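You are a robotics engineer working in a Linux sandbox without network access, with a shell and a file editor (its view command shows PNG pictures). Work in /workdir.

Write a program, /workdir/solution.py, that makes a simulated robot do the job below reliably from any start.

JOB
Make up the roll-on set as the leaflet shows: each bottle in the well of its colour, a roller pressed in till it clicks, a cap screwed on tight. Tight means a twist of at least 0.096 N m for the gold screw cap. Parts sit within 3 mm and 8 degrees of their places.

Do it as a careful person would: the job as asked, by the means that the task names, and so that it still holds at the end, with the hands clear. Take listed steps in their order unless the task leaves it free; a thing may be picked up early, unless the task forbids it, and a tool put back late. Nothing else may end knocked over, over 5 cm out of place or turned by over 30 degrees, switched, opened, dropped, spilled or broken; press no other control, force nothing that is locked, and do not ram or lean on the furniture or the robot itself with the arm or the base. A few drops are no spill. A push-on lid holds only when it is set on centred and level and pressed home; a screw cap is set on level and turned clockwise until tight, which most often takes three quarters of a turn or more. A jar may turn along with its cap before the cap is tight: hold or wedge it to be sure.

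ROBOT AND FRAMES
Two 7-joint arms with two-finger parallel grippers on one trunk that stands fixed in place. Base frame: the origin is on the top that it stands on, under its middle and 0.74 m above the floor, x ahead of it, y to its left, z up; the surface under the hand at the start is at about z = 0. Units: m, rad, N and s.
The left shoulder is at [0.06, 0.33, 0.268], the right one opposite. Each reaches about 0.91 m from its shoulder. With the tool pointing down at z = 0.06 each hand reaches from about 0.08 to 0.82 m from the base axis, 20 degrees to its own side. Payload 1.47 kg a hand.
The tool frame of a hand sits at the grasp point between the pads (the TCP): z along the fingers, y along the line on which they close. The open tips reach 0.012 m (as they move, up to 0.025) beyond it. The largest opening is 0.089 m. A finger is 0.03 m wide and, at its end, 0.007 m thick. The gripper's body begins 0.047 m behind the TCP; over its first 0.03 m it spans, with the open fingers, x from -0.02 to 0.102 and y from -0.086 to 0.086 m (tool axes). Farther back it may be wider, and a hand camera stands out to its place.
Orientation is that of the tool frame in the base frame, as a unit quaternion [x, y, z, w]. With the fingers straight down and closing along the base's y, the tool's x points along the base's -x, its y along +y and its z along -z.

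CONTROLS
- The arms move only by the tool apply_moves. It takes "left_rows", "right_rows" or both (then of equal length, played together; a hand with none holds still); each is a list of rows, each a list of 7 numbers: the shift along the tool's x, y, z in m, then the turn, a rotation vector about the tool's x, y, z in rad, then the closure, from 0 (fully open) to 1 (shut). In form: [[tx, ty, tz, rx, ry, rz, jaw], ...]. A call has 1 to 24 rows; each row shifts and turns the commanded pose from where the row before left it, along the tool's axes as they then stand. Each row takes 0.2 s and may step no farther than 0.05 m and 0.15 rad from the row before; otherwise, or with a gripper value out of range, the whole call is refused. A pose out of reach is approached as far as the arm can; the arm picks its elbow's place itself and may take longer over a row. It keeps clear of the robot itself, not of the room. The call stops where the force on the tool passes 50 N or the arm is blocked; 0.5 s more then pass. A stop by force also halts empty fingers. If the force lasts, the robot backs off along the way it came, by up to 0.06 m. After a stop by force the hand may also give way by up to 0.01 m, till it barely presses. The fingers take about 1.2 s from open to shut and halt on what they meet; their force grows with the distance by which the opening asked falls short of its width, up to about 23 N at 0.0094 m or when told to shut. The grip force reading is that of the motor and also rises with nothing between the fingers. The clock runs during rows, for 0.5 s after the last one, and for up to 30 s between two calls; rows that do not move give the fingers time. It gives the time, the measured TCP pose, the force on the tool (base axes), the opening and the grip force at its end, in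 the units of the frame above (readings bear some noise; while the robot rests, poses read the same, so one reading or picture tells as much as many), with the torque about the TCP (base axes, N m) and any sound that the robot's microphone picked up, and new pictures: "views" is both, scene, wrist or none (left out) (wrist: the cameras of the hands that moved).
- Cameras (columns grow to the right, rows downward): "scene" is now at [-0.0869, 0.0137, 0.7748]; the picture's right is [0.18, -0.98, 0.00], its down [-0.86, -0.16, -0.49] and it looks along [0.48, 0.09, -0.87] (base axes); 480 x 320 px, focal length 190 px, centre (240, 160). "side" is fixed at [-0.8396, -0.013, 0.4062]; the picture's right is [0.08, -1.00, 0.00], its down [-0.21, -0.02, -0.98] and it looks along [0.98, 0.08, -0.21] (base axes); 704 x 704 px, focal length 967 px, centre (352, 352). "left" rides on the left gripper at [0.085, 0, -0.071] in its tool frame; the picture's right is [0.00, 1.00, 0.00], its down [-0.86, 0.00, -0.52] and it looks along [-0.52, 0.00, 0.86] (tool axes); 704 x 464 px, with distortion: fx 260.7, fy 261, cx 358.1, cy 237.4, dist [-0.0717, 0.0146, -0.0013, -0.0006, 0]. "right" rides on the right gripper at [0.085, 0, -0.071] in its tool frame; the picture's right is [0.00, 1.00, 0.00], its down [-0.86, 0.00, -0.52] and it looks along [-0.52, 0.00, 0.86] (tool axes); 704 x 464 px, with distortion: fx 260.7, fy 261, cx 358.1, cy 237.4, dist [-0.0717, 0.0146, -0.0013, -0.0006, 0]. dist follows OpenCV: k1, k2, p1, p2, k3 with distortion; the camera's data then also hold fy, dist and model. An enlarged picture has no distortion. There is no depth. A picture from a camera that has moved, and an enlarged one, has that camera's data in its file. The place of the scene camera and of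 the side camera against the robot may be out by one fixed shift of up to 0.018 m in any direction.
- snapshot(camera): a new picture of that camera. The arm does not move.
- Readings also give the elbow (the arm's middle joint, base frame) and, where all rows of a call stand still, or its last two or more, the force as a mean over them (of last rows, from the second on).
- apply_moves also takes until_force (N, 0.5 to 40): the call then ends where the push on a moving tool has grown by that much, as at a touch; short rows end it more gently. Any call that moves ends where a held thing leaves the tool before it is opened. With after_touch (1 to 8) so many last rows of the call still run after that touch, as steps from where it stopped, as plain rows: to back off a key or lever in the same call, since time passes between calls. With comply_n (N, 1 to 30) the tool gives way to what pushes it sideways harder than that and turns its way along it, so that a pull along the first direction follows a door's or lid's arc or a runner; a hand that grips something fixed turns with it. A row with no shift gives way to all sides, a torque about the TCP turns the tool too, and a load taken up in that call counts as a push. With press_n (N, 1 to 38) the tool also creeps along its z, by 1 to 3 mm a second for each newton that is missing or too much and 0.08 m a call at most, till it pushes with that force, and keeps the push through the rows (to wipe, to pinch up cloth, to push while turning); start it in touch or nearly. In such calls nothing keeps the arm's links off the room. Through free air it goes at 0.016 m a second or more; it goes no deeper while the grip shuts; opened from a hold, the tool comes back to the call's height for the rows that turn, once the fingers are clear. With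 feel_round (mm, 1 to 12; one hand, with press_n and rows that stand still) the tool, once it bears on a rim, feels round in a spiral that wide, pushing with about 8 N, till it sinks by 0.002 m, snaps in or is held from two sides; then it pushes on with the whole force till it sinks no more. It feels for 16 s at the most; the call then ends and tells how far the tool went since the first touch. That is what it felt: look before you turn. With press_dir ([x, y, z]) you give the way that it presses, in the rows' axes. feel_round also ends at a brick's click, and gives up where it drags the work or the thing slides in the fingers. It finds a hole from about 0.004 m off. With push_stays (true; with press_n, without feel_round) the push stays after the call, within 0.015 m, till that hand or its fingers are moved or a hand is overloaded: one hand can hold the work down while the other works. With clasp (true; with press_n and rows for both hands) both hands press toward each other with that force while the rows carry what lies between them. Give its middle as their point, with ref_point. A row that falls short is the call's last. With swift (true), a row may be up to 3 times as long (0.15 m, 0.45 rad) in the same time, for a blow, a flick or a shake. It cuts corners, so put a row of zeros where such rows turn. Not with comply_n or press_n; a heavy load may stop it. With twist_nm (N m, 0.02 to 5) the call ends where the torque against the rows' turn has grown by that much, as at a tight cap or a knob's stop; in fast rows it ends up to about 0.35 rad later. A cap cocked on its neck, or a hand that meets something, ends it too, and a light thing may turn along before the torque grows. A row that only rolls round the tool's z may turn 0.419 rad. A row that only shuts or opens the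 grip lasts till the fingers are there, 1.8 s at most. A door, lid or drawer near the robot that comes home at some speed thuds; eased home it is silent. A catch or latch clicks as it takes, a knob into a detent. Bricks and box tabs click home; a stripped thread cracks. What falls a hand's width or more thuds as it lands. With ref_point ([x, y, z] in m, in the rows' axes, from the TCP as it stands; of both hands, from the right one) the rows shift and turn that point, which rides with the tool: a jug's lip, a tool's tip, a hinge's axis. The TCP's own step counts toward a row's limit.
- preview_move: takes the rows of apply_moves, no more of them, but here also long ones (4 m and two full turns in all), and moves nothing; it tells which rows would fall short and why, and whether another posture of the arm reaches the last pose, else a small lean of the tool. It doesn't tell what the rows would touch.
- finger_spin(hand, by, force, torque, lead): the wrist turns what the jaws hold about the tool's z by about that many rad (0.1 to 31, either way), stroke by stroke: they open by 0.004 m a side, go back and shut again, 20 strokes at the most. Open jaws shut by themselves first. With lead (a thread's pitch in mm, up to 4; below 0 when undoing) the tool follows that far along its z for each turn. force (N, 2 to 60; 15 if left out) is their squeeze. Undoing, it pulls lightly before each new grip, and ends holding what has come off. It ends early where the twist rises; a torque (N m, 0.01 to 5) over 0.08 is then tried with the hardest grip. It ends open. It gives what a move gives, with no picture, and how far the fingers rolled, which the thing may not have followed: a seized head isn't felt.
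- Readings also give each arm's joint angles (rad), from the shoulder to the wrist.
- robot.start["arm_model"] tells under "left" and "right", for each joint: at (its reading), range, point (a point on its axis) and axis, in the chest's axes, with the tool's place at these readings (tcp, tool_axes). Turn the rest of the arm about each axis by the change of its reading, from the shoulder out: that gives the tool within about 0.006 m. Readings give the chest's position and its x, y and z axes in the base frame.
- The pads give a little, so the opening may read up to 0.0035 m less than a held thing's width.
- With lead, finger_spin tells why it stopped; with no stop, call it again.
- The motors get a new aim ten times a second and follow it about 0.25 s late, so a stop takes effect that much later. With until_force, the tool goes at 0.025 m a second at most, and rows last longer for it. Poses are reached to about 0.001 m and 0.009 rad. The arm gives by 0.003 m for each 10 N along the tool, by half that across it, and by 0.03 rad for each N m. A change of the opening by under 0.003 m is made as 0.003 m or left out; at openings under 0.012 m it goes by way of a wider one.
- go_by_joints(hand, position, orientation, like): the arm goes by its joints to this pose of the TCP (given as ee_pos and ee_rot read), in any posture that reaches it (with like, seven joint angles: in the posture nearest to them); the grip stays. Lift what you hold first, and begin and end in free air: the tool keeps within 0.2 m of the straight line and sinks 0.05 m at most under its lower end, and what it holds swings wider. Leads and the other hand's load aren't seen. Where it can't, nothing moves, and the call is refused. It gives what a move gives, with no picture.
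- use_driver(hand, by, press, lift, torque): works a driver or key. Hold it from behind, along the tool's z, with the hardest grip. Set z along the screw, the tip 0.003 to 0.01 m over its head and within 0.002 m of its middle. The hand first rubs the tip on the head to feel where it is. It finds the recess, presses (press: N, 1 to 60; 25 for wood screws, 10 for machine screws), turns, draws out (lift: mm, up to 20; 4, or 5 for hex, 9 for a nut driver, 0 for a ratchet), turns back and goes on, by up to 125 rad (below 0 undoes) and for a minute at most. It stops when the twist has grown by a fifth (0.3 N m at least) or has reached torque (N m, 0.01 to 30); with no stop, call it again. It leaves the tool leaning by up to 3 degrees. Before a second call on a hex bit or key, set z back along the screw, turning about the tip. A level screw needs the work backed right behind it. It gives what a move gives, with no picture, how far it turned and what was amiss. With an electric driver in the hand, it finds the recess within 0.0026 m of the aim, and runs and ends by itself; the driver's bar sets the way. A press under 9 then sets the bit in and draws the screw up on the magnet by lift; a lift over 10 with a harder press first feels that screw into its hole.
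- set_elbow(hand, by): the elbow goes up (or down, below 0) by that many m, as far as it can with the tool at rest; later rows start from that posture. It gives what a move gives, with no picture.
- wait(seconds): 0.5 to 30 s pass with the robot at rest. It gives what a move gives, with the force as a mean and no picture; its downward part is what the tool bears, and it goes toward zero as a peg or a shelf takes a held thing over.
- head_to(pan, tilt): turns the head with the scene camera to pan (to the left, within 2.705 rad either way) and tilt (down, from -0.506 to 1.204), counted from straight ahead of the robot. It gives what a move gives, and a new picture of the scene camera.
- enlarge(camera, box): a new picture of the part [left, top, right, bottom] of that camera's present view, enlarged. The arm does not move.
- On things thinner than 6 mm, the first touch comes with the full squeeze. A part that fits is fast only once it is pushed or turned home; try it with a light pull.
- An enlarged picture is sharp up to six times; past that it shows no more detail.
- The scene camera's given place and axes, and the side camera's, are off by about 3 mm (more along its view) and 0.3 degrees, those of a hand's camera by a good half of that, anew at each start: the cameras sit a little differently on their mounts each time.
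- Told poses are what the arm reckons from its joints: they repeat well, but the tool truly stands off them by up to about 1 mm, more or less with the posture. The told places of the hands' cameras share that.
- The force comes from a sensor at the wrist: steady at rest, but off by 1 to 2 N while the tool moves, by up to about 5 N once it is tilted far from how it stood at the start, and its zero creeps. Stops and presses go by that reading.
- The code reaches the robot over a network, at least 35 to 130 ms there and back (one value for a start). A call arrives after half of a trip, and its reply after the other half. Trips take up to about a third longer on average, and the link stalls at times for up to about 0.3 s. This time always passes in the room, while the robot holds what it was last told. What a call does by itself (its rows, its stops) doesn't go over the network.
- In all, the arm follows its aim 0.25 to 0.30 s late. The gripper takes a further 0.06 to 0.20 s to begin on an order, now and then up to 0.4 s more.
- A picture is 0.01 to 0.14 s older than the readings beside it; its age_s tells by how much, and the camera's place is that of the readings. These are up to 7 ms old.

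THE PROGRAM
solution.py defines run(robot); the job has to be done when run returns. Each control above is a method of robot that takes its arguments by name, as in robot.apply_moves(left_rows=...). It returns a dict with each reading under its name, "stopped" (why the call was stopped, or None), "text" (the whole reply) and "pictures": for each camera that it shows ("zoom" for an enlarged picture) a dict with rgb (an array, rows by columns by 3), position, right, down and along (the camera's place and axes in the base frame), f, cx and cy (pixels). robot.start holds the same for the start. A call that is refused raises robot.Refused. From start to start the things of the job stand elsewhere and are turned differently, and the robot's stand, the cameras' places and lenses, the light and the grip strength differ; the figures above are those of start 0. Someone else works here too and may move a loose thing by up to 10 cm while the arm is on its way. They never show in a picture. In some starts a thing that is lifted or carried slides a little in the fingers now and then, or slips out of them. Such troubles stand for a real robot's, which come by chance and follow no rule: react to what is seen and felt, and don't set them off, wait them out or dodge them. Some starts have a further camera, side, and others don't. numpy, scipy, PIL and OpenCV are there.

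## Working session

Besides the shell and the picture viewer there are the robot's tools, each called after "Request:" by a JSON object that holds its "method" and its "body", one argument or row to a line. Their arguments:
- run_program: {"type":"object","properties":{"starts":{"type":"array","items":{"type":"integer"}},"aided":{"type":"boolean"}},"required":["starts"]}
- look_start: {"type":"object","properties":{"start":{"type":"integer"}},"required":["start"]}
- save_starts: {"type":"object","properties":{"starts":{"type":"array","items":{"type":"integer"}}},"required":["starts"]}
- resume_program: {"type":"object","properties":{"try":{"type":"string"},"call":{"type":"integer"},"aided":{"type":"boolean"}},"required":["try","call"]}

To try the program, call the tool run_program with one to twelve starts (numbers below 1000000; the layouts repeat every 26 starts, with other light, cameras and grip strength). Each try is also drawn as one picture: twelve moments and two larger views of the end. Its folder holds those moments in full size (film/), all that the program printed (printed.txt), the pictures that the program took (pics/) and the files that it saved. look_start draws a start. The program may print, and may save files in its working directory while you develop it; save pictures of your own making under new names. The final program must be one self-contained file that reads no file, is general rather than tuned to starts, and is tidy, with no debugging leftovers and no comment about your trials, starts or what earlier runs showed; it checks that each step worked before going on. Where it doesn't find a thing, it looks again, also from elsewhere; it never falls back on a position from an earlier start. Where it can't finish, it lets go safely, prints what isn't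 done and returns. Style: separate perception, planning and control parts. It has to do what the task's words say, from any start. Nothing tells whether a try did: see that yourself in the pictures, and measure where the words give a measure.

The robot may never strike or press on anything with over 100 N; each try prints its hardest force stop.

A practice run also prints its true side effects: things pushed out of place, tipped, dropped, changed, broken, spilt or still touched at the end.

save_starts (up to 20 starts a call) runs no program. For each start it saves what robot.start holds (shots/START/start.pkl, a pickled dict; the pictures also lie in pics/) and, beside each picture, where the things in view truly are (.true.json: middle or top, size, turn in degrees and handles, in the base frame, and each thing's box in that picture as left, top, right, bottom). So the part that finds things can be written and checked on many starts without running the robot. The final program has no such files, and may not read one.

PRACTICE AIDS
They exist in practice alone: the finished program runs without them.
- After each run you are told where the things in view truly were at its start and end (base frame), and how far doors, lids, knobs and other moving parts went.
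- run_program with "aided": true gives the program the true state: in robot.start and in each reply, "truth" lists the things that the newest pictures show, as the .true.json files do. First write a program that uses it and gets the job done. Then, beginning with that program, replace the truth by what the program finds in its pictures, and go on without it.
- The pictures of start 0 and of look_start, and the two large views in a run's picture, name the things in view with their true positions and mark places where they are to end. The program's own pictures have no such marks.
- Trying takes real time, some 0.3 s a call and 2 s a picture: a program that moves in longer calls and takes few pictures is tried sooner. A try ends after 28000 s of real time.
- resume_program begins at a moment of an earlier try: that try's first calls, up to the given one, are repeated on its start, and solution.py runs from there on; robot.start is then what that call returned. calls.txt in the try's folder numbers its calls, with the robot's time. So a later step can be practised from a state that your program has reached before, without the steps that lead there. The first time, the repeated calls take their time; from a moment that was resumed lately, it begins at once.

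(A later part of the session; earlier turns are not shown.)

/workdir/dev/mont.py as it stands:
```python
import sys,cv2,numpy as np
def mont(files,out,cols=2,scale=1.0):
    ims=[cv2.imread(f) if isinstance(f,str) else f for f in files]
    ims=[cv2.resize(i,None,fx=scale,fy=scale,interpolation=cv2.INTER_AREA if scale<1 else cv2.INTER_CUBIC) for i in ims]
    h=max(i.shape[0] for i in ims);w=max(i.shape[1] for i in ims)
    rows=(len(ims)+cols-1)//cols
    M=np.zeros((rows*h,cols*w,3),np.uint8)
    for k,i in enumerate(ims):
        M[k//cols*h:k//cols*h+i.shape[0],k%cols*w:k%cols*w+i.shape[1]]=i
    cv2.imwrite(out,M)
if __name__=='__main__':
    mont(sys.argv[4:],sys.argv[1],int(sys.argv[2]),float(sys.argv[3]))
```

```bash
cd /workdir; cat dev/src/75_fit.py; cat dev/t24.py; cat dev/t26.py; cat dev/t30.py; cat dev/data.py
```

```text
class Fitter:
    """Does the leaflet's three steps: seats a bottle, presses a roller in, screws a cap on."""

    SEARCH = np.array([(0, 0), (1, 0), (-1, 0), (0, 1), (0, -1), (2, 0), (-2, 0), (1.2, 1), (-1.2, -1), (1.2, -1), (-1.2, 1)])
    TIGHT, AIMED_TORQUE = 0.11, 0.14

    def __init__(self, arms, planner, scene, handler):
        self.arms, self.planner, self.scene, self.handler = arms, planner, scene, handler

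    def line_up(self, hand, colour, height, rise):
        """Hover over a well and look; return the tool pose that puts the held part `height` over the bottle's middle."""
        scene, kind = self.scene, hand.load.kind

        def tools(well):
            yaws = np.arange(0, 360, 30 if kind.round else 90) * DEG
            return [well @ pose(height * Z, turn(Z, yaw)) @ inverse(hand.load.pose) for yaw in yaws]

        rated = [(tool, 2 * tool[:3, 0] @ scene.board[:3, 1]) for tool in tools(scene.well(colour))]
        tool, posture = self.planner.reach(hand.side, rated, hand.posture, hand.spheres(), back=rise)
        if tool is None:
            raise Trouble(f"the {hand.side} hand cannot reach the {colour} well")
        self.arms.bring(hand, posture, backed_off(tool, rise))
        view = hand.zoom(hand.held().centre, 0.6 * kind.length + 0.008)
        view.screens = [hand.fingers()]
        held = fit_held(hand.held(), hand.pose, [view], spread((0.5, 0.3, 2), (0.5, 1, 0.5))) or hand.held()
        hand.load = Part(held.colour, inverse(hand.pose) @ held.pose)
        view = hand.zoom(scene.well(colour)[:3, 3], 0.075)
        view.screens = [hand.fingers(), held, *scene.fitted()]
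        found = refine_stand([view], scene.board, scene.wells, close=True)
        if sorted(found.shares)[-2] < GOOD_SHARE:
            raise Trouble("the stand is not where it was")
        well = found.pose @ inverse(scene.board) @ scene.well(colour)
        scene.board = pose(found.pose[:3, 3] * (1, 1, 0), frame(Z, found.pose[:3, 0]))
        return min(tools(pose(well[:3, 3], scene.board[:3, :3])), key=lambda other: norm(rotation_between(tool, other)))

    def feel_in(self, hand, goal, rim, entered):
        """Lower the held part until it is no more than `entered` over its goal; from a rim, try a little to the side."""
        for offset in self.SEARCH * 2.2 * MM:
            aim = goal @ pose((*offset, 0))
            hand.slide(shifted(aim, (rim + 0.012) * Z))
            hand.slide(shifted(aim, (rim - 0.002) * Z), until_force=2)
            hand.press(4, 14)
            if hand.height_over(goal) < -0.008:
                raise Trouble(f"there is nothing under the {hand.load.name}")
            if hand.height_over(goal) < entered:
                return
            hand.slide(shifted(hand.aim, 0.012 * Z))
        raise Trouble(f"the {hand.load.name} did not go into its place")

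    def leave(self, hand):
        hand.release()
        hand.slide(shifted(hand.aim, 0.06 * Z))

    def seat_bottle(self, colour):
        hand = self.handler.fetch(colour)
        goal = self.line_up(hand, colour, 0, 0.105)
        self.feel_in(hand, goal, STAND_TOP - WELL_FLOOR, 0.011)
        for _ in range(4):
            before = hand.height_over(goal)
            hand.press(6, 10)
            if before - hand.height_over(goal) < 1.5 * MM:
                break
        if hand.height_over(goal) > 6 * MM:
            raise Trouble(f"the {colour} bottle stuck in its well")
        self.leave(hand)

    def press_roller(self, colour):
        hand = self.handler.fetch("pale")
        goal = self.line_up(hand, colour, ROLLER_HOME, 0.05)
        self.feel_in(hand, goal, 0.0095, 0.0055)
        if not any(hand.press(force, 6) for force in range(9, 31, 3)):
            raise Trouble(f"the roller did not click into the {colour} bottle")
        hand.slide(shifted(hand.aim, 0.004 * Z))
        self.leave(hand)

    def screw_cap(self, colour):
        hand = self.handler.fetch("gold")
        self.arms.park(self.arms.other(hand))
        goal = self.line_up(hand, colour, CAP_LOOSE, 0.056)
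        self.feel_in(hand, goal, 0.017, 0.011)
        place = to_world(goal, hand.load.centre)
        hand.release(0.010)
        hand.slide(pose(place + (CAPS.upper + tip_reach(CAPS.widths[0])) * Z, frame(-Z, goal[:3, 0])))
        turned = 0
        for _ in range(4):
            angle, stopped = hand.spin(15, self.AIMED_TORQUE)
            turned += angle
            hand.grip(0)
            if not hand.holds(CAPS.widths[0]):
                raise Trouble(f"the cap fell off the {colour} bottle")
            torque = hand.twist(0.04)
            if torque > self.TIGHT:
                return self.leave(hand)
        raise Trouble(f"the cap on the {colour} bottle did not get tight")


class Job:
    """Works through the leaflet, step by step, and recovers from what goes wrong."""

    ROUNDS = 5

    def __init__(self, robot):
        self.hands = {side: Hand(robot, side) for side in OTHER}
        arms = {side: hand.arm for side, hand in self.hands.items()}
        self.scene = Scene(arms.values(), robot.start["head pan, tilt"][0])
        planner = Planner(arms, self.scene)
        self.arms = Arms(self.hands, planner)
        self.surveyor = Surveyor(self.arms, planner, self.scene)
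        self.handler = Handler(self.arms, planner, self.scene, self.surveyor)
        self.fitter = Fitter(self.arms, planner, self.scene, self.handler)
        self.steps = self.fitter.seat_bottle, self.fitter.press_roller, self.fitter.screw_cap
        self.failures = Trouble, robot.Refused

    def attempt(self, action, *arguments):
        """Do something, and tell whether it worked."""
        try:
            action(*arguments)
        except self.failures as trouble:
            print(f"Setback: {trouble}")
            return False
        return True

    def do(self):
        if not any(self.attempt(self.surveyor.first_survey) for _ in range(3)):
            return
        for done, step in enumerate(self.steps):
            for _, colour in itertools.product(range(self.ROUNDS), OIL_COLOURS):
                if self.scene.stacks[colour] == done:
                    if self.attempt(step, colour):
                        self.scene.stacks[colour] += 1
                    else:
                        self.recover()

    def recover(self):
        """Draw the hands back, lay down what they hold, and look the table over anew."""
        for hand in self.hands.values():
            self.attempt(hand.rest)
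            if hand.load is None:
                self.attempt(hand.release)
            if hand.pose[2, 3] < 0.2:
                self.attempt(hand.slide, backed_off(hand.aim, 0.06))
        for hand in self.hands.values():
            for _ in range(3):
                if hand.load is not None:
                    self.attempt(self.handler.lay_down, hand)
        self.attempt(self.surveyor.second_survey)

    def finish(self):
        for hand in self.hands.values():
            self.attempt(self.arms.park, hand)
        lacking = [f"{colour}: {', '.join(('bottle', 'roller', 'cap')[count:])}" for colour, count in self.scene.stacks.items() if count < 3]
        print(f"Not done - {'; '.join(lacking)}" if lacking else "The set is made up.")


def run(robot):
    job = Job(robot)
    job.do()
    job.finish()
from data import *
import time,multiprocessing
W=pickle.load(open('worlds.pkl','rb'))
def world(n):
    w=W[n]; st=pickle.load(open(f'/workdir/shots/{n}/start.pkl','rb'))
    arms={s:Arm(st['arm_model'][s],np.array(st['chest position'])) for s in OTHER}
    sc=Scene(arms.values(),w['pan']); sc.board,sc.wells=w['board'],w['wells']; sc.leaflet=Body('leaflet',LEAFLET,w['leaflet'])
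    sc.loose=[Part(*p) for p in w['parts']]
    return sc,Planner(arms,sc)
def one(n):
    sc,P=world(n); out=[]; parks={s:list(P.parks(s)) for s in OTHER}; post={s:parks[s][-1] for s in OTHER}; line='%2d parks %s '%(n,[len(p) for p in parks.values()]); tm=0
    for col in list(OIL_COLOURS)+['pale']*4+['gold']*4:
        parts=[p for p in sc.loose if p.colour==col]
        if not parts: continue
        t0=time.time(); pk=P.pick(parts,post); tm=max(tm,time.time()-t0)
        if pk is None: out.append('   NONE %s %s'%(col,[(p.centre.round(3).tolist(),round(angle_between(p.axis,Z)/DEG)) for p in parts])); sc.loose.remove(parts[0]); continue
        g=pk; pitch=angle_between(g.hold[:3,2],-Z)/DEG; load=Part(col,inverse(g.hold))
        line+=' %s%s%.1f'%(pk.side[0],g.use[0].upper(),pk.cost)
        if (g.use==SHIFT and pk.cost>5.3) or g.use!=SHIFT and pk.cost>3.2: out.append('   %s %s at %s tilt %.0f pitch %.0f lean %.0f width %.0f open %.0f cost %.1f x%+.0f'%(g.use,col,pk.part.centre.round(3),angle_between(pk.part.axis,Z)/DEG,pitch,angle_between(pk.tool[:3,2],-Z)/DEG,g.width*1e3,pk.opening*1e3,pk.cost,load.axis[0]))
        if g.use==PASS:
            t0=time.time(); m=next(P.meetings_for(pk.side,load,{**post,pk.side:pk.posture}),None); m=m and m[1:]; tm=max(tm,time.time()-t0)
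            if m is None: out.append('   NO MEETING %s %s pitch %.0f x %+.1f'%(col,pk.side,pitch,load.axis[0]))
            elif len(sys.argv)>1: out.append('   meet %s %s %s %s'%(pk.side,P.arms[pk.side].tool(m[0])[:3,3].round(2),m[0].round(1),m[1].round(1)))
        sc.loose.remove(pk.part)
        if col in OIL_COLOURS: sc.stacks[col]=1
    return [line+' t%.1f'%tm]+out
if __name__=='__main__':
    for out in multiprocessing.Pool(2).imap(one,[int(a) for a in sys.argv[1:]] or range(26)): print('\n'.join(out))
from t24 import *
def one(n):
  sc,P=world(n); parks={s:list(P.parks(s)) for s in OTHER}; post={s:parks[s][0] for s in OTHER}; out=[]
  for c in OIL_COLOURS: sc.stacks[c]=1
  sc.loose=[]
  g=direct_grasps(CAPS)[1]
  for pitch in (90,180):
    i=[k for k in range(8) if abs(angle_between(g.tools[k][:3,2],-Z)/DEG-pitch)<1][0]
    load=Part('gold',inverse(g.tools[i]))
    for side in OTHER:
        t0=time.time(); M=P.meetings_by_ease(side,load,post); t1=time.time()
        if not M: out.append('%d %s %d NONE'%(n,side,pitch)); continue
        give,take=M[0]; o=OTHER[side]; T=P.arms[side].tool(give)
        back=P.arms[side].follow(give,backed_off(T,STANDOFF)); at=P.arms[o].follow(take,P.arms[o].tool(take)@pose((0.025,0,STANDOFF)))
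        p1=P.space(side,None,P.space(o).occupied(post[o],ARM_BERTH)).path(post[side],give,0.018)
        p2=P.space(o,None,P.space(side).occupied(give,ARM_BERTH)).path(post[o],take,0.018)
        p3=P.space(side,None,P.space(o).occupied(at,ARM_BERTH)).path(back,post[side],0.018)
        out.append(' '.join(map(str,(n,side,pitch,len(M),T[:3,3].round(2),T[:3,2].round(1),give.round(1),take.round(1),[p and len(p) for p in (p1,p2,p3)],'t %.1f %.1f'%(t1-t0,time.time()-t1)))))
  return out
if __name__=='__main__':
    for out in multiprocessing.Pool(2).imap(one,[int(a) for a in sys.argv[1:]] or range(26)): print('\n'.join(out))
from t24 import *
import re
def detail(P,side,q,oq,opening=0.04):
    sp=P.space(side,hand_spheres(opening)); c,r=sp.occupied(q); oc,orr=P.space(OTHER[side]).occupied(oq); out={}
    for b in P.scene.furniture():
        d=b.distance(c[2:])-r[2:]
        if d.min()<0.08: out[b.name+('%+.0f'%np.sign(b.centre[1]) if 'foot' in b.name else '')]=(round(d.min()*1e3),int(d.argmin()+2))
    d=norm(c[:,None]-oc)-r[:,None]-orr; out['other']=(round(d.min()*1e3),[int(i) for i in np.unravel_index(d.argmin(),d.shape)])
    d=norm(c[10:,None]-c[:6])-r[10:,None]-r[:6]; i,j=np.unravel_index(d.argmin(),d.shape); out['self']=(round(d.min()*1e3),int(i+10),int(j))
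    d=P.arms[side].foot.distance(c[6:])-r[6:]; out['own foot']=(round(d.min()*1e3),int(d.argmin()+6))
    return out
if __name__=='__main__':
    sc,P=world(1); q=np.array([1.442,-0.831,-0.59,2.922,-0.642,1.248,-2.087]); parkL=next(P.parks('left'))
    print(detail(P,'right',q,parkL)); L=P.arms['right'].forward(q)[1][0]; print(L.round(3),to_local(sc.board,L).round(3))
    sc,P=world(2); print(detail(P,'left',np.array([1.143,0.051,-0.017,2.244,0.014,0.895,-0.279]),np.array([1.037,-0.667,-0.358,2.288,-0.222,1.489,-2.897])))
    sc,P=world(4); print(detail(P,'right',np.array([0.014,-0.363,0.993,2.669,-2.672,-0.876,-0.04]),parkL,0.027))
    for l in open('/workdir/runs/034_start4/trace.txt'):
        if 'blocked' in l:
            q=np.array(eval(re.findall(r'\[[^\[\]]*\]',l.split('->')[1])[1])); L=P.arms['right'].forward(q)[1][0]; print(q,detail(P,'right',q,parkL),L[3].round(3),L[7].round(3))
import sys,glob,json,pickle; sys.path.insert(0,'/workdir/dev')
from sol import *
from vtools import load
from mont import mont
np.set_printoptions(precision=4,suppress=True,linewidth=200)
def folder(n): return [f for f in sorted(glob.glob(f'/workdir/runs/0*_start{n}')) if f.split('/')[-1][:3] in ('009','010','011')][0]
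def survey(n):
    d=folder(n); L=pickle.load(open(d+'/log.pkl','rb'))
    files=[f for f in sorted(glob.glob(d+'/pics/*.png')) if '/000_' not in f]
    assert len(files)==len(L['log']),(len(files),len(L['log']))
    return L['things'],[dict(kind=e[0],side=e[1],file=f,thing=e[3] if len(e)>3 else None) for f,e in zip(files,L['log'])]
def view(f,cam=None): return View(load(f),cam or Camera())
def true_frames(things):
    stand=[t for t in things if 'stand' in t['name']][0]; leaf=[t for t in things if 'leaflet' in t['name']][0]
    B=pose(np.array(stand['centre'])*(1,1,0),turn(Z,45*DEG))
    LR=turn(Z,(leaf['yaw']+180)*DEG); L=pose(np.array(leaf['centre'])*(1,1,0)+LR@(0,0.0965,0),LR)
    return B,L
def bgr(v): return v.rgb[:,:,::-1].copy()

def overlay(v,items,im=None,col=(0,255,0),s=1):
    im=cv2.resize(bgr(v),None,fx=s,fy=s,interpolation=cv2.INTER_CUBIC) if im is None else im
    for solid,at in items:
        p,px,n=outline(v,solid,at,140)
        for q in px[v.shows(px)]: cv2.circle(im,tuple(((q+0.5)*s*16-8).astype(int)),10,col,-1,cv2.LINE_AA,4)
    return im
PAINT={'red':(0,0,255),'green':(0,255,0),'blue':(255,0,0),'purple':(255,0,255),'gold':(0,255,255),'pale':(255,255,255),'black':(90,90,0)}
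def painted(v):
    im=bgr(v)//3
    for c in ('pale','black','gold','red','green','blue','purple'): im[v.mask(c)>0]=PAINT[c]
    return im
```

View /workdir/start0/pics/000_scene.png

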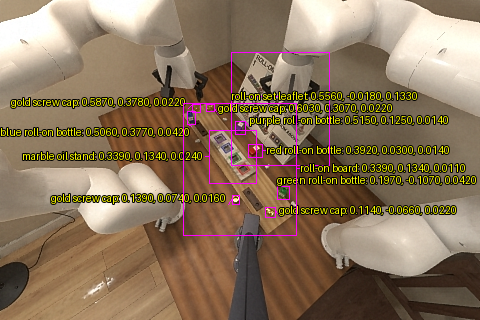

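```bash
cd /workdir; ls runs/034_start0 runs/034_start4 | head -40; cut -c1-220 runs/034_start0/events.txt | head -90
```

```text
runs/034_start0:
calls.txt
ckpt_1032.pkl
ckpt_1132.pkl
ckpt_116.pkl
ckpt_1231.pkl
ckpt_1329.pkl
ckpt_1425.pkl
ckpt_148.pkl
ckpt_1524.pkl
ckpt_1621.pkl
ckpt_1718.pkl
ckpt_1817.pkl
ckpt_183.pkl
ckpt_1917.pkl
ckpt_2016.pkl
ckpt_2121.pkl
ckpt_234.pkl
ckpt_269.pkl
ckpt_306.pkl
ckpt_367.pkl
ckpt_435.pkl
ckpt_503.pkl
ckpt_51.pkl
ckpt_572.pkl
ckpt_637.pkl
ckpt_732.pkl
ckpt_81.pkl
ckpt_830.pkl
ckpt_933.pkl
ckpt_99.pkl
events.txt
film
film.png
held.pkl
pics
printed.txt
solution.py
trace.txt

#51 t24 r79 surveyed [('red', [0.393, 0.029, 0.014], 90, 1), ('green', [0.197, -0.106, 0.042], 0, 1), ('blue', [0.506, 0.377, 0.042], 0, 1), ('purple', [0.516, 0.124, 0.014], 90, 1), ('pale', [0.394, 0.311, 0.007], 86, 0
#51 t24 r79 checkpoint 51 call 51
#51 t24 r79 STEP seat_bottle red
#51 t24 r79  pick red bottle right pass [0.393 0.029 0.014] tilt 90 flat 1 cost 2.0 open 40 pitch 90 lean 0
#58 t45 r102   taken 0.0281
#63 t60 r132   held red bottle 1 fit [ 0.1 -0.4 -0.1] -0.0 true (array([ 1.3,  0.9, -0.4]), 45, 45)
#65 t61 r135   held red bottle 2 fit [ 1.  -0.3 -0.2] 0.1 true (array([ 1.3,  0.9, -0.4]), 45, 45)
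#73 t72 r157   held red bottle 1 fit [ 0.  -0.2  0.3] -0.1 true (array([-0.5,  0. ,  0.8]), 0, 0)
#74 t72 r159   lined left well-true None dz 1.5
#77 t79 r168    press 4 [-1.  -0.4  3.4] [-0.1 -0.1 -0.3] False
#78 t81 r172    press 6 [-0.7 -0.2 -0.9] [-0.5 -0.1  5.2] False
#79 t84 r177    press 6 [-0.9 -0.1 -0.9] [1.  0.  4.6] False
#81 t87 r180 checkpoint 81 call 81
#81 t87 r180 STEP seat_bottle green
#81 t87 r180  pick green bottle left fit [ 0.197 -0.106  0.042] tilt 0 flat 1 cost 0.2 open 40 pitch 0 lean 0
#89 t99 r196   taken 0.0281
#91 t102 r201   held green bottle 1 fit [ 0.  -0.1 -0.2] -0.2 true (array([-0.1, -0.5,  0.2]), 1, 0)
#92 t102 r203   lined left well-true None dz 1.5
#95 t108 r212    press 4 [-1.6  0.2 10.3] [ 0.4 -0.3 -0.1] False
#96 t110 r217    press 6 [-1.   0.1 -1.5] [-0.5  0.4  4.4] False
#97 t113 r221    press 6 [-1.3  0.2 -1.6] [ 1.1 -0.8  5. ] False
#99 t117 r226 checkpoint 99 call 99
#99 t117 r226 STEP seat_bottle blue
#99 t117 r227  pick blue bottle left fit [0.506 0.377 0.042] tilt 0 flat 1 cost 0.3 open 40 pitch 0 lean 0
#106 t127 r240   taken 0.0281
#108 t129 r244   held blue bottle 1 fit [ 0.  -0.2 -0.4] 0.1 true (array([-0.5, -1. , -1. ]), 0, 0)
#109 t129 r245   lined left well-true None dz 1.4
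#112 t135 r254    press 4 [-0.8  0.1  2.7] [ 0.  -0.2 -0.6] False
#113 t138 r258    press 6 [-0.7 -0.  -1.5] [-0.2 -0.3  4.2] False
#114 t140 r262    press 6 [-0.6 -0.1 -1.5] [-1.   0.1  6.6] False
#116 t143 r265 checkpoint 116 call 116
#116 t143 r265 STEP seat_bottle purple
#116 t143 r265  pick purple bottle right pass [0.516 0.124 0.014] tilt 90 flat 1 cost 1.5 open 40 pitch 90 lean 0
#124 t158 r280   taken 0.0281
#130 t168 r295   held purple bottle 1 fit [ 0.5  0.6 -1. ] -0.2 true (array([ 1.3,  0.7, -0.2]), 45, 45)
#132 t169 r297   held purple bottle 2 fit [ 0.7  0.4 -0.9] -0.4 true (array([ 1.3,  0.7, -0.2]), 45, 45)
#140 t183 r319   held purple bottle 1 fit [-0.  -0.2  0.3] -0.5 true (array([-1.9,  0. ,  1.3]), 0, 0)
#141 t183 r320   lined left well-true None dz 2.1
#144 t189 r329    press 4 [-1.3  0.6  2.3] [ 0.1  0.  -0.4] False
#145 t192 r334    press 6 [-0.4 -0.1 -1.1] [-0.5 -0.6  5.6] False
#146 t194 r339    press 6 [-0.4 -0.2 -1.1] [-0.7 -0.6  5.9] False
#148 t197 r343 checkpoint 148 call 148
#148 t197 r343 STEP press_roller red
#148 t197 r343  pick pale roller left pass [ 0.317 -0.034  0.012] tilt 105 flat 0 cost 1.4 open 27 pitch 90 lean 15
#155 t209 r356   taken 0.0113
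#161 t224 r386   held pale roller 1 fit [-2.7 -0.7  0.5] 0.3 true (array([-1.3, -0.8,  2.2]), 45, 45)
#163 t225 r388   held pale roller 2 fit [-2.4 -0.7  0.6] 1.0 true (array([-1.3, -0.8,  2.2]), 45, 45)
#169 t235 r405   refused go_by_joints it found no way there; nothing moved
#169 t235 r406   refused go_by_joints it found no way there; nothing moved
#173 t242 r417   held pale roller 1 fit [ 0.  -0.5 -1.2] 0.2 true (array([-0.4,  0.1,  1.1]), 1, 0)
#174 t242 r418   lined right well-true [0.4 0.8] dz 1.6
#177 t248 r428    press 4 [ 0.5 -0.4  1.2] [-0.2  0.3  3.6] False
#178 t250 r432    press 9 [ 0.4 -0.7  1. ] [-0.6 -0.2  8.8] False
#179 t252 r435    press 12 [ 0.3 -0.9  0.8] [-0.1 -0.8 11.8] False
#180 t253 r440   apply_moves:  ['heard: snap']
#180 t253 r440    press 15 [ 0.4 -0.7 -0.3] [ 0.1 -1.  14.8] True
#183 t257 r444 checkpoint 183 call 183
#183 t257 r444 STEP press_roller green
#183 t257 r444  pick pale roller left pass [0.552 0.214 0.009] tilt 100 flat 1 cost 1.9 open 27 pitch 90 lean 10
#190 t271 r460   taken 0.0113
#195 t289 r486   held pale roller 1 fit None None true (array([-0.2,  0.1, -1.2]), 45, 45)
#195 t289 r486 SETBACK the pale roller is not seen in the left hand ['attempt', 'press_roller', 'fetch', 'pass_on']
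#200 t296 r494  lay down pale roller
#204 t301 r502   apply_moves: stopped in row 2 (left hand): FORCE 
#234 t325 r549 surveyed [('pale', [0.394, 0.311, 0.007], 88, 0), ('pale', [0.168, -0.157, 0.009], 101, 1), ('pale', [0.16, 0.247, 0.009], 100, 1), ('gold', [0.14, 0.075, 0.016], 180, 1), ('gold', [0.114, -0.065, 0.022], 
#234 t325 r549 checkpoint 234 call 234
#234 t325 r549 STEP press_roller blue
#234 t325 r549  pick pale roller left pass [0.394 0.311 0.007] tilt 88 flat 0 cost 2.5 open 27 pitch 90 lean 2
#241 t342 r567   taken 0.0113
#245 t349 r578   held pale roller 1 fit [-1.  -0.4 -2.3] 1.7 true (array([ 0.5, -0.4, -0.1]), 46, 45)
#247 t350 r581   held pale roller 2 fit [-1.  -0.5 -2.2] 1.8 true (array([ 0.5, -0.4, -0.1]), 46, 45)
#258 t367 r605   held pale roller 1 fit [ 0.1 -0.3  0.1] 0.0 true (array([-0.7,  0.1,  1.7]), 1, 0)
#259 t367 r606   lined right well-true [0.7 1.6] dz 1.7
#262 t373 r617    press 4 [0.3 0.1 0.6] [0.3 0.5 3.3] False
#263 t375 r620    press 9 [ 0.  -0.6  0.5] [-0.4 -1.1  9.1] False
#264 t377 r625    press 12 [ 0.  -0.6  0.4] [-0.2 -0.7 11.5] False
#265 t379 r628    press 15 [ 0.  -0.6  0.2] [-0.4 -0.9 14.9] False
#266 t381 r631   apply_moves:  ['heard: snap']
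#266 t381 r631    press 18 [ 0.5 -0.4 -0.8] [-0.9 -1.  17.8] True
#269 t384 r636 checkpoint 269 call 269
#269 t384 r636 STEP press_roller purple
#269 t384 r637  pick pale roller left pass [0.16  0.247 0.009] tilt 100 flat 1 cost 3.9 open 22 pitch 90 lean 18
#278 t399 r653   taken 0.0113
#283 t408 r666   held pale roller 1 fit [-1.2 -0.6 -1.3] 0.5 true (array([-0.8, -0.3, -0. ]), 45, 45)
#285 t409 r669   held pale roller 2 fit [-1.3 -0.6 -1.5] 0.4 true (array([-0.8, -0.3, -0. ]), 45, 45)
#295 t424 r691   held pale roller 1 fit [ 0.1 -0.2  0. ] 0.1 true (array([0.1, 0.6, 1.9]), 1, 0)
#296 t424 r692   lined right well-true [1. 1.] dz 2.0
#299 t430 r699    press 4 [-0.3 -0.1  0.6] [-0.9 -0.1  4.5] False
#300 t432 r702    press 9 [-0.5 -0.3  0.5] [-1.1 -1.4  9.4] False
#301 t434 r705    press 12 [-0.3 -0.1  0.4] [-0.8 -1.2 12.7] False
```

```bash
cd /workdir; cat dev/e9.py; cat runs/035_start0/printed.txt | cut -c1-200 | head -60; cat runs/035_start0/events.txt | cut -c1-200 | head; grep -n "spin\|twist" runs/034_start0/events.txt | head -20 | cut -c1-200
```

```text
def run(robot):
    R,hands,scene,P,arms,S,H=restore(robot,'031_start0/ckpt_open'); F=Fitter(arms,P,scene,H); R.n=278
    h=hands['left']; goal=np.load('/workdir/runs/031_start0/goal.npy'); A=goal[:3,:3]; h.aim=h.pose; h.load=None
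    cap=lambda: [(t['centre'],t['yaw'],t['tilt']) for t in things(R) if norm(np.array(t['centre'][:2])-goal[:2,3])<0.015 and 'roller' not in t['name']]
    for k in range(2):
        h.grip(0); print('grip',h.moment,h.posture[6]); h.zoom(h.pose[:3,3],0.04); print(cap())
        for i in range(4): print(h.twist(0.04),h.moment,h.posture[6])
        h.zoom(h.pose[:3,3],0.04); print(cap())
        if k==0: print(h.spin(15,0.14),h.moment,h.posture[6]); h.zoom(h.pose[:3,3],0.04); print(cap())
grip [0.03 0.   0.  ] -1.775
[([0.317, 0.112, 0.052], 133.0, 0), ([0.317, 0.111, 0.09], 93.0, 0)]
0.1499490026189197 [0.03 0.02 0.15] -1.808
1.516952646261852e-05 [0.   0.03 0.15] -1.848
0.019884187002162757 [0.03 0.03 0.17] -1.89
0.009941347508018752 [0.02 0.01 0.16] -1.929
[([0.317, 0.112, 0.052], 133.0, 0), ([0.317, 0.112, 0.09], 86.0, 0)]
(0.925, True) [ 0.03  0.01 -0.01] 0.059
[([0.317, 0.112, 0.052], 137.0, 0), ([0.317, 0.112, 0.09], 90.0, 0)]
grip [ 0.    0.02 -0.02] 0.059
[([0.317, 0.112, 0.052], 137.0, 0), ([0.317, 0.111, 0.09], 90.0, 1)]
0.01983822281058371 [-0.02  0.03  0.  ] 0.019
0.12005780861348339 [0.02 0.05 0.12] -0.01
0.050038415097133186 [0.01 0.04 0.17] -0.052
0.05025069824377325 [0.03 0.02 0.22] -0.091
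[([0.317, 0.112, 0.052], 133.0, 0), ([0.317, 0.112, 0.09], 82.0, 0)]
#286 t493 r120   finger_spin: the twist at the wrist rose to the torque asked for 
124:#397 t634 r1071   finger_spin: the twist at the wrist rose to the torque asked for 
125:#397 t634 r1071    spin (12.113, True) [ 0.1  0.  -7. ]
126:#399 t636 r1076    twist 0.01
127:#400 t648 r1093   finger_spin: the twist at the wrist rose to the torque asked for 
128:#400 t648 r1093    spin (0.035, True) [-0.   0.  -7.1]
129:#402 t650 r1096    twist 0.02
130:#403 t662 r1112   finger_spin: the twist at the wrist rose to the torque asked for 
131:#403 t662 r1112    spin (0.035, True) [-0.5  0.  -7.2]
132:#405 t664 r1116    twist 0.0
133:#406 t676 r1136   finger_spin: the twist at the wrist rose to the torque asked for 
134:#406 t676 r1136    spin (0.14, True) [-0.8  0.1 -7.4]
135:#408 t678 r1139    twist 0.02
148:#466 t814 r1402   finger_spin: the twist at the wrist rose to the torque asked for 
149:#466 t814 r1402    spin (12.27, True) [ -0.5   0.9 -10.1]
150:#468 t816 r1407    twist 0.0
151:#469 t828 r1423   finger_spin: the twist at the wrist rose to the torque asked for 
152:#469 t828 r1423    spin (0.14, True) [ -0.1   0.6 -10.1]
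153:#471 t830 r1426    twist 0.01
154:#472 t842 r1440   finger_spin: the twist at the wrist rose to the torque asked for 
155:#472 t842 r1440    spin (0.035, True) [ -0.3   0.5 -10.1]
```

```bash
cd /workdir; for s in 1 2 4; do echo == $s; grep -v "checkpoint\|press \|held \|lined\|twist\|spin\|snap" runs/034_start$s/events.txt | cut -c1-170 | awk 'NR<=52'; done
```

```text
== 1
#60 t24 r86 surveyed [('red', [0.234, -0.007, 0.042], 0, 1), ('green', [0.223, -0.08, 0.042], 0, 1), ('blue', [0.512, 0.3, 0.042], 0, 1), ('purple', [0.501, 0.239, 0.042]
#60 t24 r86 STEP seat_bottle red
#60 t24 r86  pick red bottle left fit [ 0.234 -0.007  0.042] tilt 0 flat 1 cost 0.3 open 40 pitch 0 lean 0
#68 t46 r114   taken 0.0279
#73 t52 r125   apply_moves: stopped in row 1 (left hand): FORCE 
#77 t61 r141 STEP seat_bottle green
#77 t61 r141  pick green bottle right fit [ 0.223 -0.08   0.042] tilt 0 flat 1 cost 0.3 open 40 pitch 0 lean 0
#86 t76 r161   taken 0.0279
#92 t86 r179   apply_moves: stopped in row 1 (right hand): FORCE 
#97 t98 r200 STEP seat_bottle blue
#97 t98 r200  pick blue bottle left fit [0.512 0.3   0.042] tilt 0 flat 1 cost 0.3 open 40 pitch 0 lean 0
#104 t107 r214   taken 0.0279
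#116 t132 r255 STEP seat_bottle purple
#116 t132 r255  pick purple bottle left fit [0.501 0.239 0.042] tilt 0 flat 1 cost 0.1 open 40 pitch 0 lean 0
#123 t142 r266   taken 0.0279
#133 t157 r291 STEP press_roller red
#133 t157 r291  pick pale roller left pass [0.557 0.396 0.018] tilt 100 flat 1 cost 1.7 open 27 pitch 90 lean 10
#140 t170 r303   taken 0.0111
#146 t186 r332 SETBACK the pale roller is not seen in the left hand ['attempt', 'press_roller', 'fetch', 'pass_on']
#151 t193 r341  lay down pale roller
#154 t197 r348   apply_moves: stopped in row 4 (left hand): FORCE 
#190 t218 r399 surveyed [('pale', [0.251, 0.267, 0.011], 68, 0), ('pale', [0.447, 0.259, 0.018], 100, 1), ('pale', [0.289, -0.016, 0.018], 100, 1), ('pale', [0.111, -0.21
#190 t218 r399 STEP press_roller green
#190 t218 r399  pick pale roller right pass [ 0.111 -0.216  0.009] tilt 101 flat 1 cost 4.5 open 22 pitch 90 lean 18
#199 t236 r418   taken 0.0117
#202 t248 r439   refused go_by_joints it found no way there; nothing moved
#227 t281 r493 STEP press_roller blue
#227 t281 r507  pick pale roller left shift [ 0.289 -0.016  0.018] tilt 100 flat 1 cost 4.3 open 30 pitch 105 lean 5
#234 t303 r529   taken 0.0171
#234 t303 r529  lay down pale roller
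#238 t312 r542   apply_moves: stopped in row 12 (left hand): FORCE 
#262 t333 r580 surveyed [('pale', [0.251, 0.267, 0.011], 69, 0), ('pale', [0.447, 0.259, 0.018], 101, 1), ('pale', [0.226, -0.21, 0.009], 100, 1)]
#262 t333 r580  pick pale roller right pass [ 0.226 -0.21   0.009] tilt 100 flat 1 cost 2.4 open 27 pitch 90 lean 10
#271 t350 r598   taken 0.0111
#297 t386 r658 STEP press_roller purple
#297 t386 r666  pick pale roller left shift [0.251 0.267 0.011] tilt 69 flat 0 cost 4.8 open 30 pitch 90 lean 21
#304 t405 r683   taken 0.0177
#304 t405 r683  lay down pale roller
#307 t412 r692   apply_moves: stopped in row 13 (left hand): FORCE 
#325 t429 r717 surveyed [('pale', [0.271, 0.299, 0.009], 100, 1), ('pale', [0.447, 0.259, 0.018], 100, 1)]
#325 t429 r717  pick pale roller right pass [0.271 0.299 0.009] tilt 100 flat 1 cost 1.6 open 27 pitch 90 lean 10
#332 t442 r732   taken 0.0111
#356 t482 r801 STEP press_roller red
#356 t482 r802  pick pale roller left shift [0.447 0.259 0.018] tilt 100 flat 1 cost 6.7 open 31 pitch 76 lean 25
#363 t494 r826   taken 0.0171
#363 t494 r826  lay down pale roller
#366 t500 r839   apply_moves: stopped in row 13 (left hand): FORCE 
#381 t519 r881 surveyed [('pale', [0.329, 0.343, 0.009], 100, 1)]
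#381 t519 r881  pick pale roller left pass [0.329 0.343 0.009] tilt 100 flat 1 cost 1.5 open 27 pitch 90 lean 10
#388 t532 r899   taken 0.0111
#395 t543 r922 SETBACK the pale roller is not seen in the left hand ['attempt', 'press_roller', 'fetch', 'pass_on']
#400 t550 r932  lay down pale roller
== 2
#60 t24 r89 surveyed [('red', [0.409, 0.103, 0.042], 0, 1), ('green', [0.113, 0.078, 0.014], 90, 1), ('blue', [0.563, 0.387, 0.042], 0, 1), ('purple', [0.373, 0.077, 0.04
#60 t24 r89 STEP seat_bottle red
#60 t24 r89  pick red bottle left fit [0.409 0.103 0.042] tilt 0 flat 1 cost 0.3 open 40 pitch 0 lean 0
#68 t51 r117   taken 0.028
#79 t71 r150 STEP seat_bottle green
#79 t71 r158  pick green bottle left shift [0.113 0.078 0.014] tilt 90 flat 1 cost 4.6 open 40 pitch 90 lean 0
#86 t89 r178   taken 0.028
#86 t89 r178  lay down green bottle
#90 t97 r192   apply_moves: stopped in row 13 (left hand): FORCE 
#104 t117 r222 surveyed [('green', [0.119, 0.15, 0.014], 90, 1)]
#104 t117 r222  pick green bottle left pass [0.119 0.15  0.014] tilt 90 flat 1 cost 2.2 open 40 pitch 90 lean 0
#111 t131 r238   taken 0.028
#133 t175 r306 STEP seat_bottle blue
#133 t175 r306  pick blue bottle left fit [0.563 0.387 0.042] tilt 0 flat 1 cost 0.3 open 40 pitch 0 lean 0
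#140 t186 r319   taken 0.028
#150 t208 r358 STEP seat_bottle purple
#150 t208 r358  pick purple bottle left fit [0.373 0.077 0.042] tilt 0 flat 1 cost 0.3 open 40 pitch 0 lean 0
#157 t219 r373   taken 0.028
#167 t236 r403 STEP press_roller red
#167 t236 r403  pick pale roller left pass [ 0.323 -0.012  0.009] tilt 100 flat 1 cost 1.2 open 27 pitch 90 lean 10
#174 t249 r418   taken 0.0108
#181 t259 r434 SETBACK the pale roller is not seen in the left hand ['attempt', 'press_roller', 'fetch', 'pass_on']
#186 t267 r443  lay down pale roller
#189 t272 r450   apply_moves: stopped in row 4 (left hand): FORCE 
#223 t296 r500 surveyed [('pale', [0.174, 0.163, 0.009], 100, 1), ('pale', [0.531, 0.35, 0.018], 100, 1), ('pale', [0.162, -0.141, 0.018], 101, 1), ('pale', [0.483, 0.115
#223 t296 r500 STEP press_roller green
#223 t296 r500  pick pale roller right pass [ 0.162 -0.141  0.018] tilt 101 flat 1 cost 1.4 open 27 pitch 90 lean 11
#230 t312 r518   taken 0.0112
#231 t313 r535   refused go_by_joints it found no way there; nothing moved
#255 t360 r594 STEP press_roller blue
#255 t360 r594  pick pale roller left pass [0.483 0.115 0.009] tilt 100 flat 1 cost 1.4 open 27 pitch 90 lean 10
#262 t371 r606   taken 0.0112
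#276 t393 r640   refused go_by_joints it found no way there; nothing moved
#276 t393 r641   refused go_by_joints it found no way there; nothing moved
#291 t419 r680 STEP press_roller purple
#291 t419 r680  pick pale roller left pass [0.174 0.163 0.009] tilt 100 flat 1 cost 2.2 open 27 pitch 90 lean 10
#300 t438 r699   taken 0.0112
#301 t440 r703   refused go_by_joints it found no way there; nothing moved
#302 t442 r706   refused go_by_joints it found no way there; nothing moved
#317 t465 r741   refused go_by_joints it found no way there; nothing moved
#317 t465 r742   refused go_by_joints it found no way there; nothing moved
#331 t488 r780 STEP press_roller red
#331 t488 r782  pick pale roller left shift [0.531 0.35  0.018] tilt 100 flat 1 cost 5.3 open 30 pitch 105 lean 5
#339 t509 r805   taken 0.0176
#339 t509 r805  lay down pale roller
#342 t516 r823   apply_moves: stopped in row 13 (left hand): FORCE 
#358 t535 r865 surveyed [('pale', [0.42, 0.435, 0.009], 100, 1)]
#358 t535 r866  pick pale roller left pass [0.42  0.435 0.009] tilt 100 flat 1 cost 1.6 open 27 pitch 90 lean 10
#365 t549 r887   taken 0.0112
#377 t570 r929   refused go_by_joints it found no way there; nothing moved
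#391 t594 r972 STEP screw_cap red
#391 t594 r972  pick gold cap left pass [0.351 0.325 0.013] tilt 90 flat 1 cost 1.3 open 38 pitch 90 lean 0
== 4
#56 t20 r80 surveyed [('red', [0.221, -0.05, 0.042], 0, 1), ('green', [0.177, -0.099, 0.042], 0, 1), ('blue', [0.647, 0.266, 0.014], 90, 1), ('purple', [0.505, 0.158, 0.0
#56 t20 r80 STEP seat_bottle red
#56 t20 r80  pick red bottle left fit [ 0.221 -0.05   0.042] tilt 0 flat 1 cost 0.3 open 40 pitch 0 lean 0
#65 t62 r127   taken 0.0282
#75 t78 r156 STEP seat_bottle green
#75 t78 r156  pick green bottle right fit [ 0.177 -0.099  0.042] tilt 0 flat 1 cost 0.2 open 40 pitch 0 lean 0
#83 t92 r174   taken 0.0282
#93 t112 r207 STEP seat_bottle blue
#93 t112 r207  pick blue bottle left pass [0.647 0.266 0.014] tilt 90 flat 1 cost 1.4 open 40 pitch 90 lean 0
#100 t121 r220   taken 0.0282
#123 t172 r298 STEP seat_bottle purple
#123 t172 r298  pick purple bottle left fit [0.505 0.158 0.033] tilt 0 flat 1 cost 0.3 open 40 pitch 0 lean 0
#131 t189 r316   taken 0.0282
#141 t207 r348 STEP press_roller red
#141 t207 r348  pick pale roller left pass [0.48  0.262 0.018] tilt 100 flat 1 cost 1.3 open 27 pitch 90 lean 10
#149 t219 r363   taken 0.0109
#155 t226 r376 SETBACK the pale roller is not seen in the left hand ['attempt', 'press_roller', 'fetch', 'pass_on']
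#160 t233 r386  lay down pale roller
#163 t238 r393   apply_moves: stopped in row 4 (left hand): FORCE 
#198 t260 r443 surveyed [('pale', [0.23, 0.272, 0.009], 101, 1), ('pale', [0.269, 0.197, 0.012], 0, 1), ('pale', [0.391, 0.047, 0.009], 100, 1), ('pale', [0.093, -0.169, 
#198 t260 r443 STEP press_roller green
#198 t260 r443  pick pale roller right fit [0.269 0.197 0.012] tilt 0 flat 1 cost 0.2 open 26 pitch 0 lean 0
#205 t275 r458   taken 0.0173
#219 t296 r498 SETBACK the roller did not click into the green bottle ['attempt', 'press_roller']
#223 t302 r510  lay down pale roller
#262 t340 r577 surveyed [('pale', [0.23, 0.271, 0.009], 100, 1), ('pale', [0.315, 0.33, 0.012], 180, 1), ('pale', [0.391, 0.047, 0.009], 100, 1), ('pale', [0.093, -0.169,
#262 t340 r577 STEP press_roller blue
#262 t340 r578  pick pale roller left pass [0.315 0.33  0.012] tilt 180 flat 1 cost 1.3 open 27 pitch 180 lean 0
#269 t355 r592   taken 0.0112
#275 t374 r627 SETBACK the pale roller is not seen in the left hand ['attempt', 'press_roller', 'fetch', 'pass_on']
#280 t381 r635  lay down pale roller
#280 t381 r637 SETBACK there is no room to lay the pale roller down ['attempt', 'lay_down']
#280 t381 r637  lay down pale roller
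#280 t381 r639 SETBACK there is no room to lay the pale roller down ['attempt', 'lay_down']
#280 t381 r639  lay down pale roller
#280 t381 r640 SETBACK there is no room to lay the pale roller down ['attempt', 'lay_down']
#317 t405 r698 surveyed [('pale', [0.23, 0.272, 0.009], 100, 1), ('pale', [0.391, 0.047, 0.009], 100, 1), ('pale', [0.093, -0.169, 0.009], 101, 1), ('gold', [0.388, 0.407
#317 t405 r698 STEP press_roller purple
#317 t405 r698  pick pale roller left pass [0.23  0.272 0.009] tilt 100 flat 1 cost 2.2 open 27 pitch 90 lean 10
#318 t413 r705   apply_moves:  ['heard: thud']
#319 t416 r708 SETBACK the pale roller left the left hand ['attempt', 'press_roller', 'fetch', 'take_up', 'bring', 'travel', 'go', 'settle']
#357 t441 r759 surveyed [('pale', [0.23, 0.271, 0.009], 100, 1), ('pale', [0.496, 0.22, 0.021], 180, 1), ('pale', [0.391, 0.047, 0.009], 100, 1), ('pale', [0.093, -0.169,
#357 t441 r759 STEP press_roller red
#357 t441 r759  pick pale roller left pass [0.496 0.22  0.021] tilt 180 flat 1 cost 1.2 open 27 pitch 180 lean 0
#364 t456 r774   taken 0.0112
#371 t470 r796 SETBACK the pale roller is not seen in the left hand ['attempt', 'press_roller', 'fetch', 'pass_on']
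#376 t477 r806  lay down pale roller
#376 t477 r808 SETBACK there is no room to lay the pale roller down ['attempt', 'lay_down']
#376 t477 r808  lay down pale roller
#376 t477 r810 SETBACK there is no room to lay the pale roller down ['attempt', 'lay_down']
#376 t477 r810  lay down pale roller
#376 t477 r811 SETBACK there is no room to lay the pale roller down ['attempt', 'lay_down']
```

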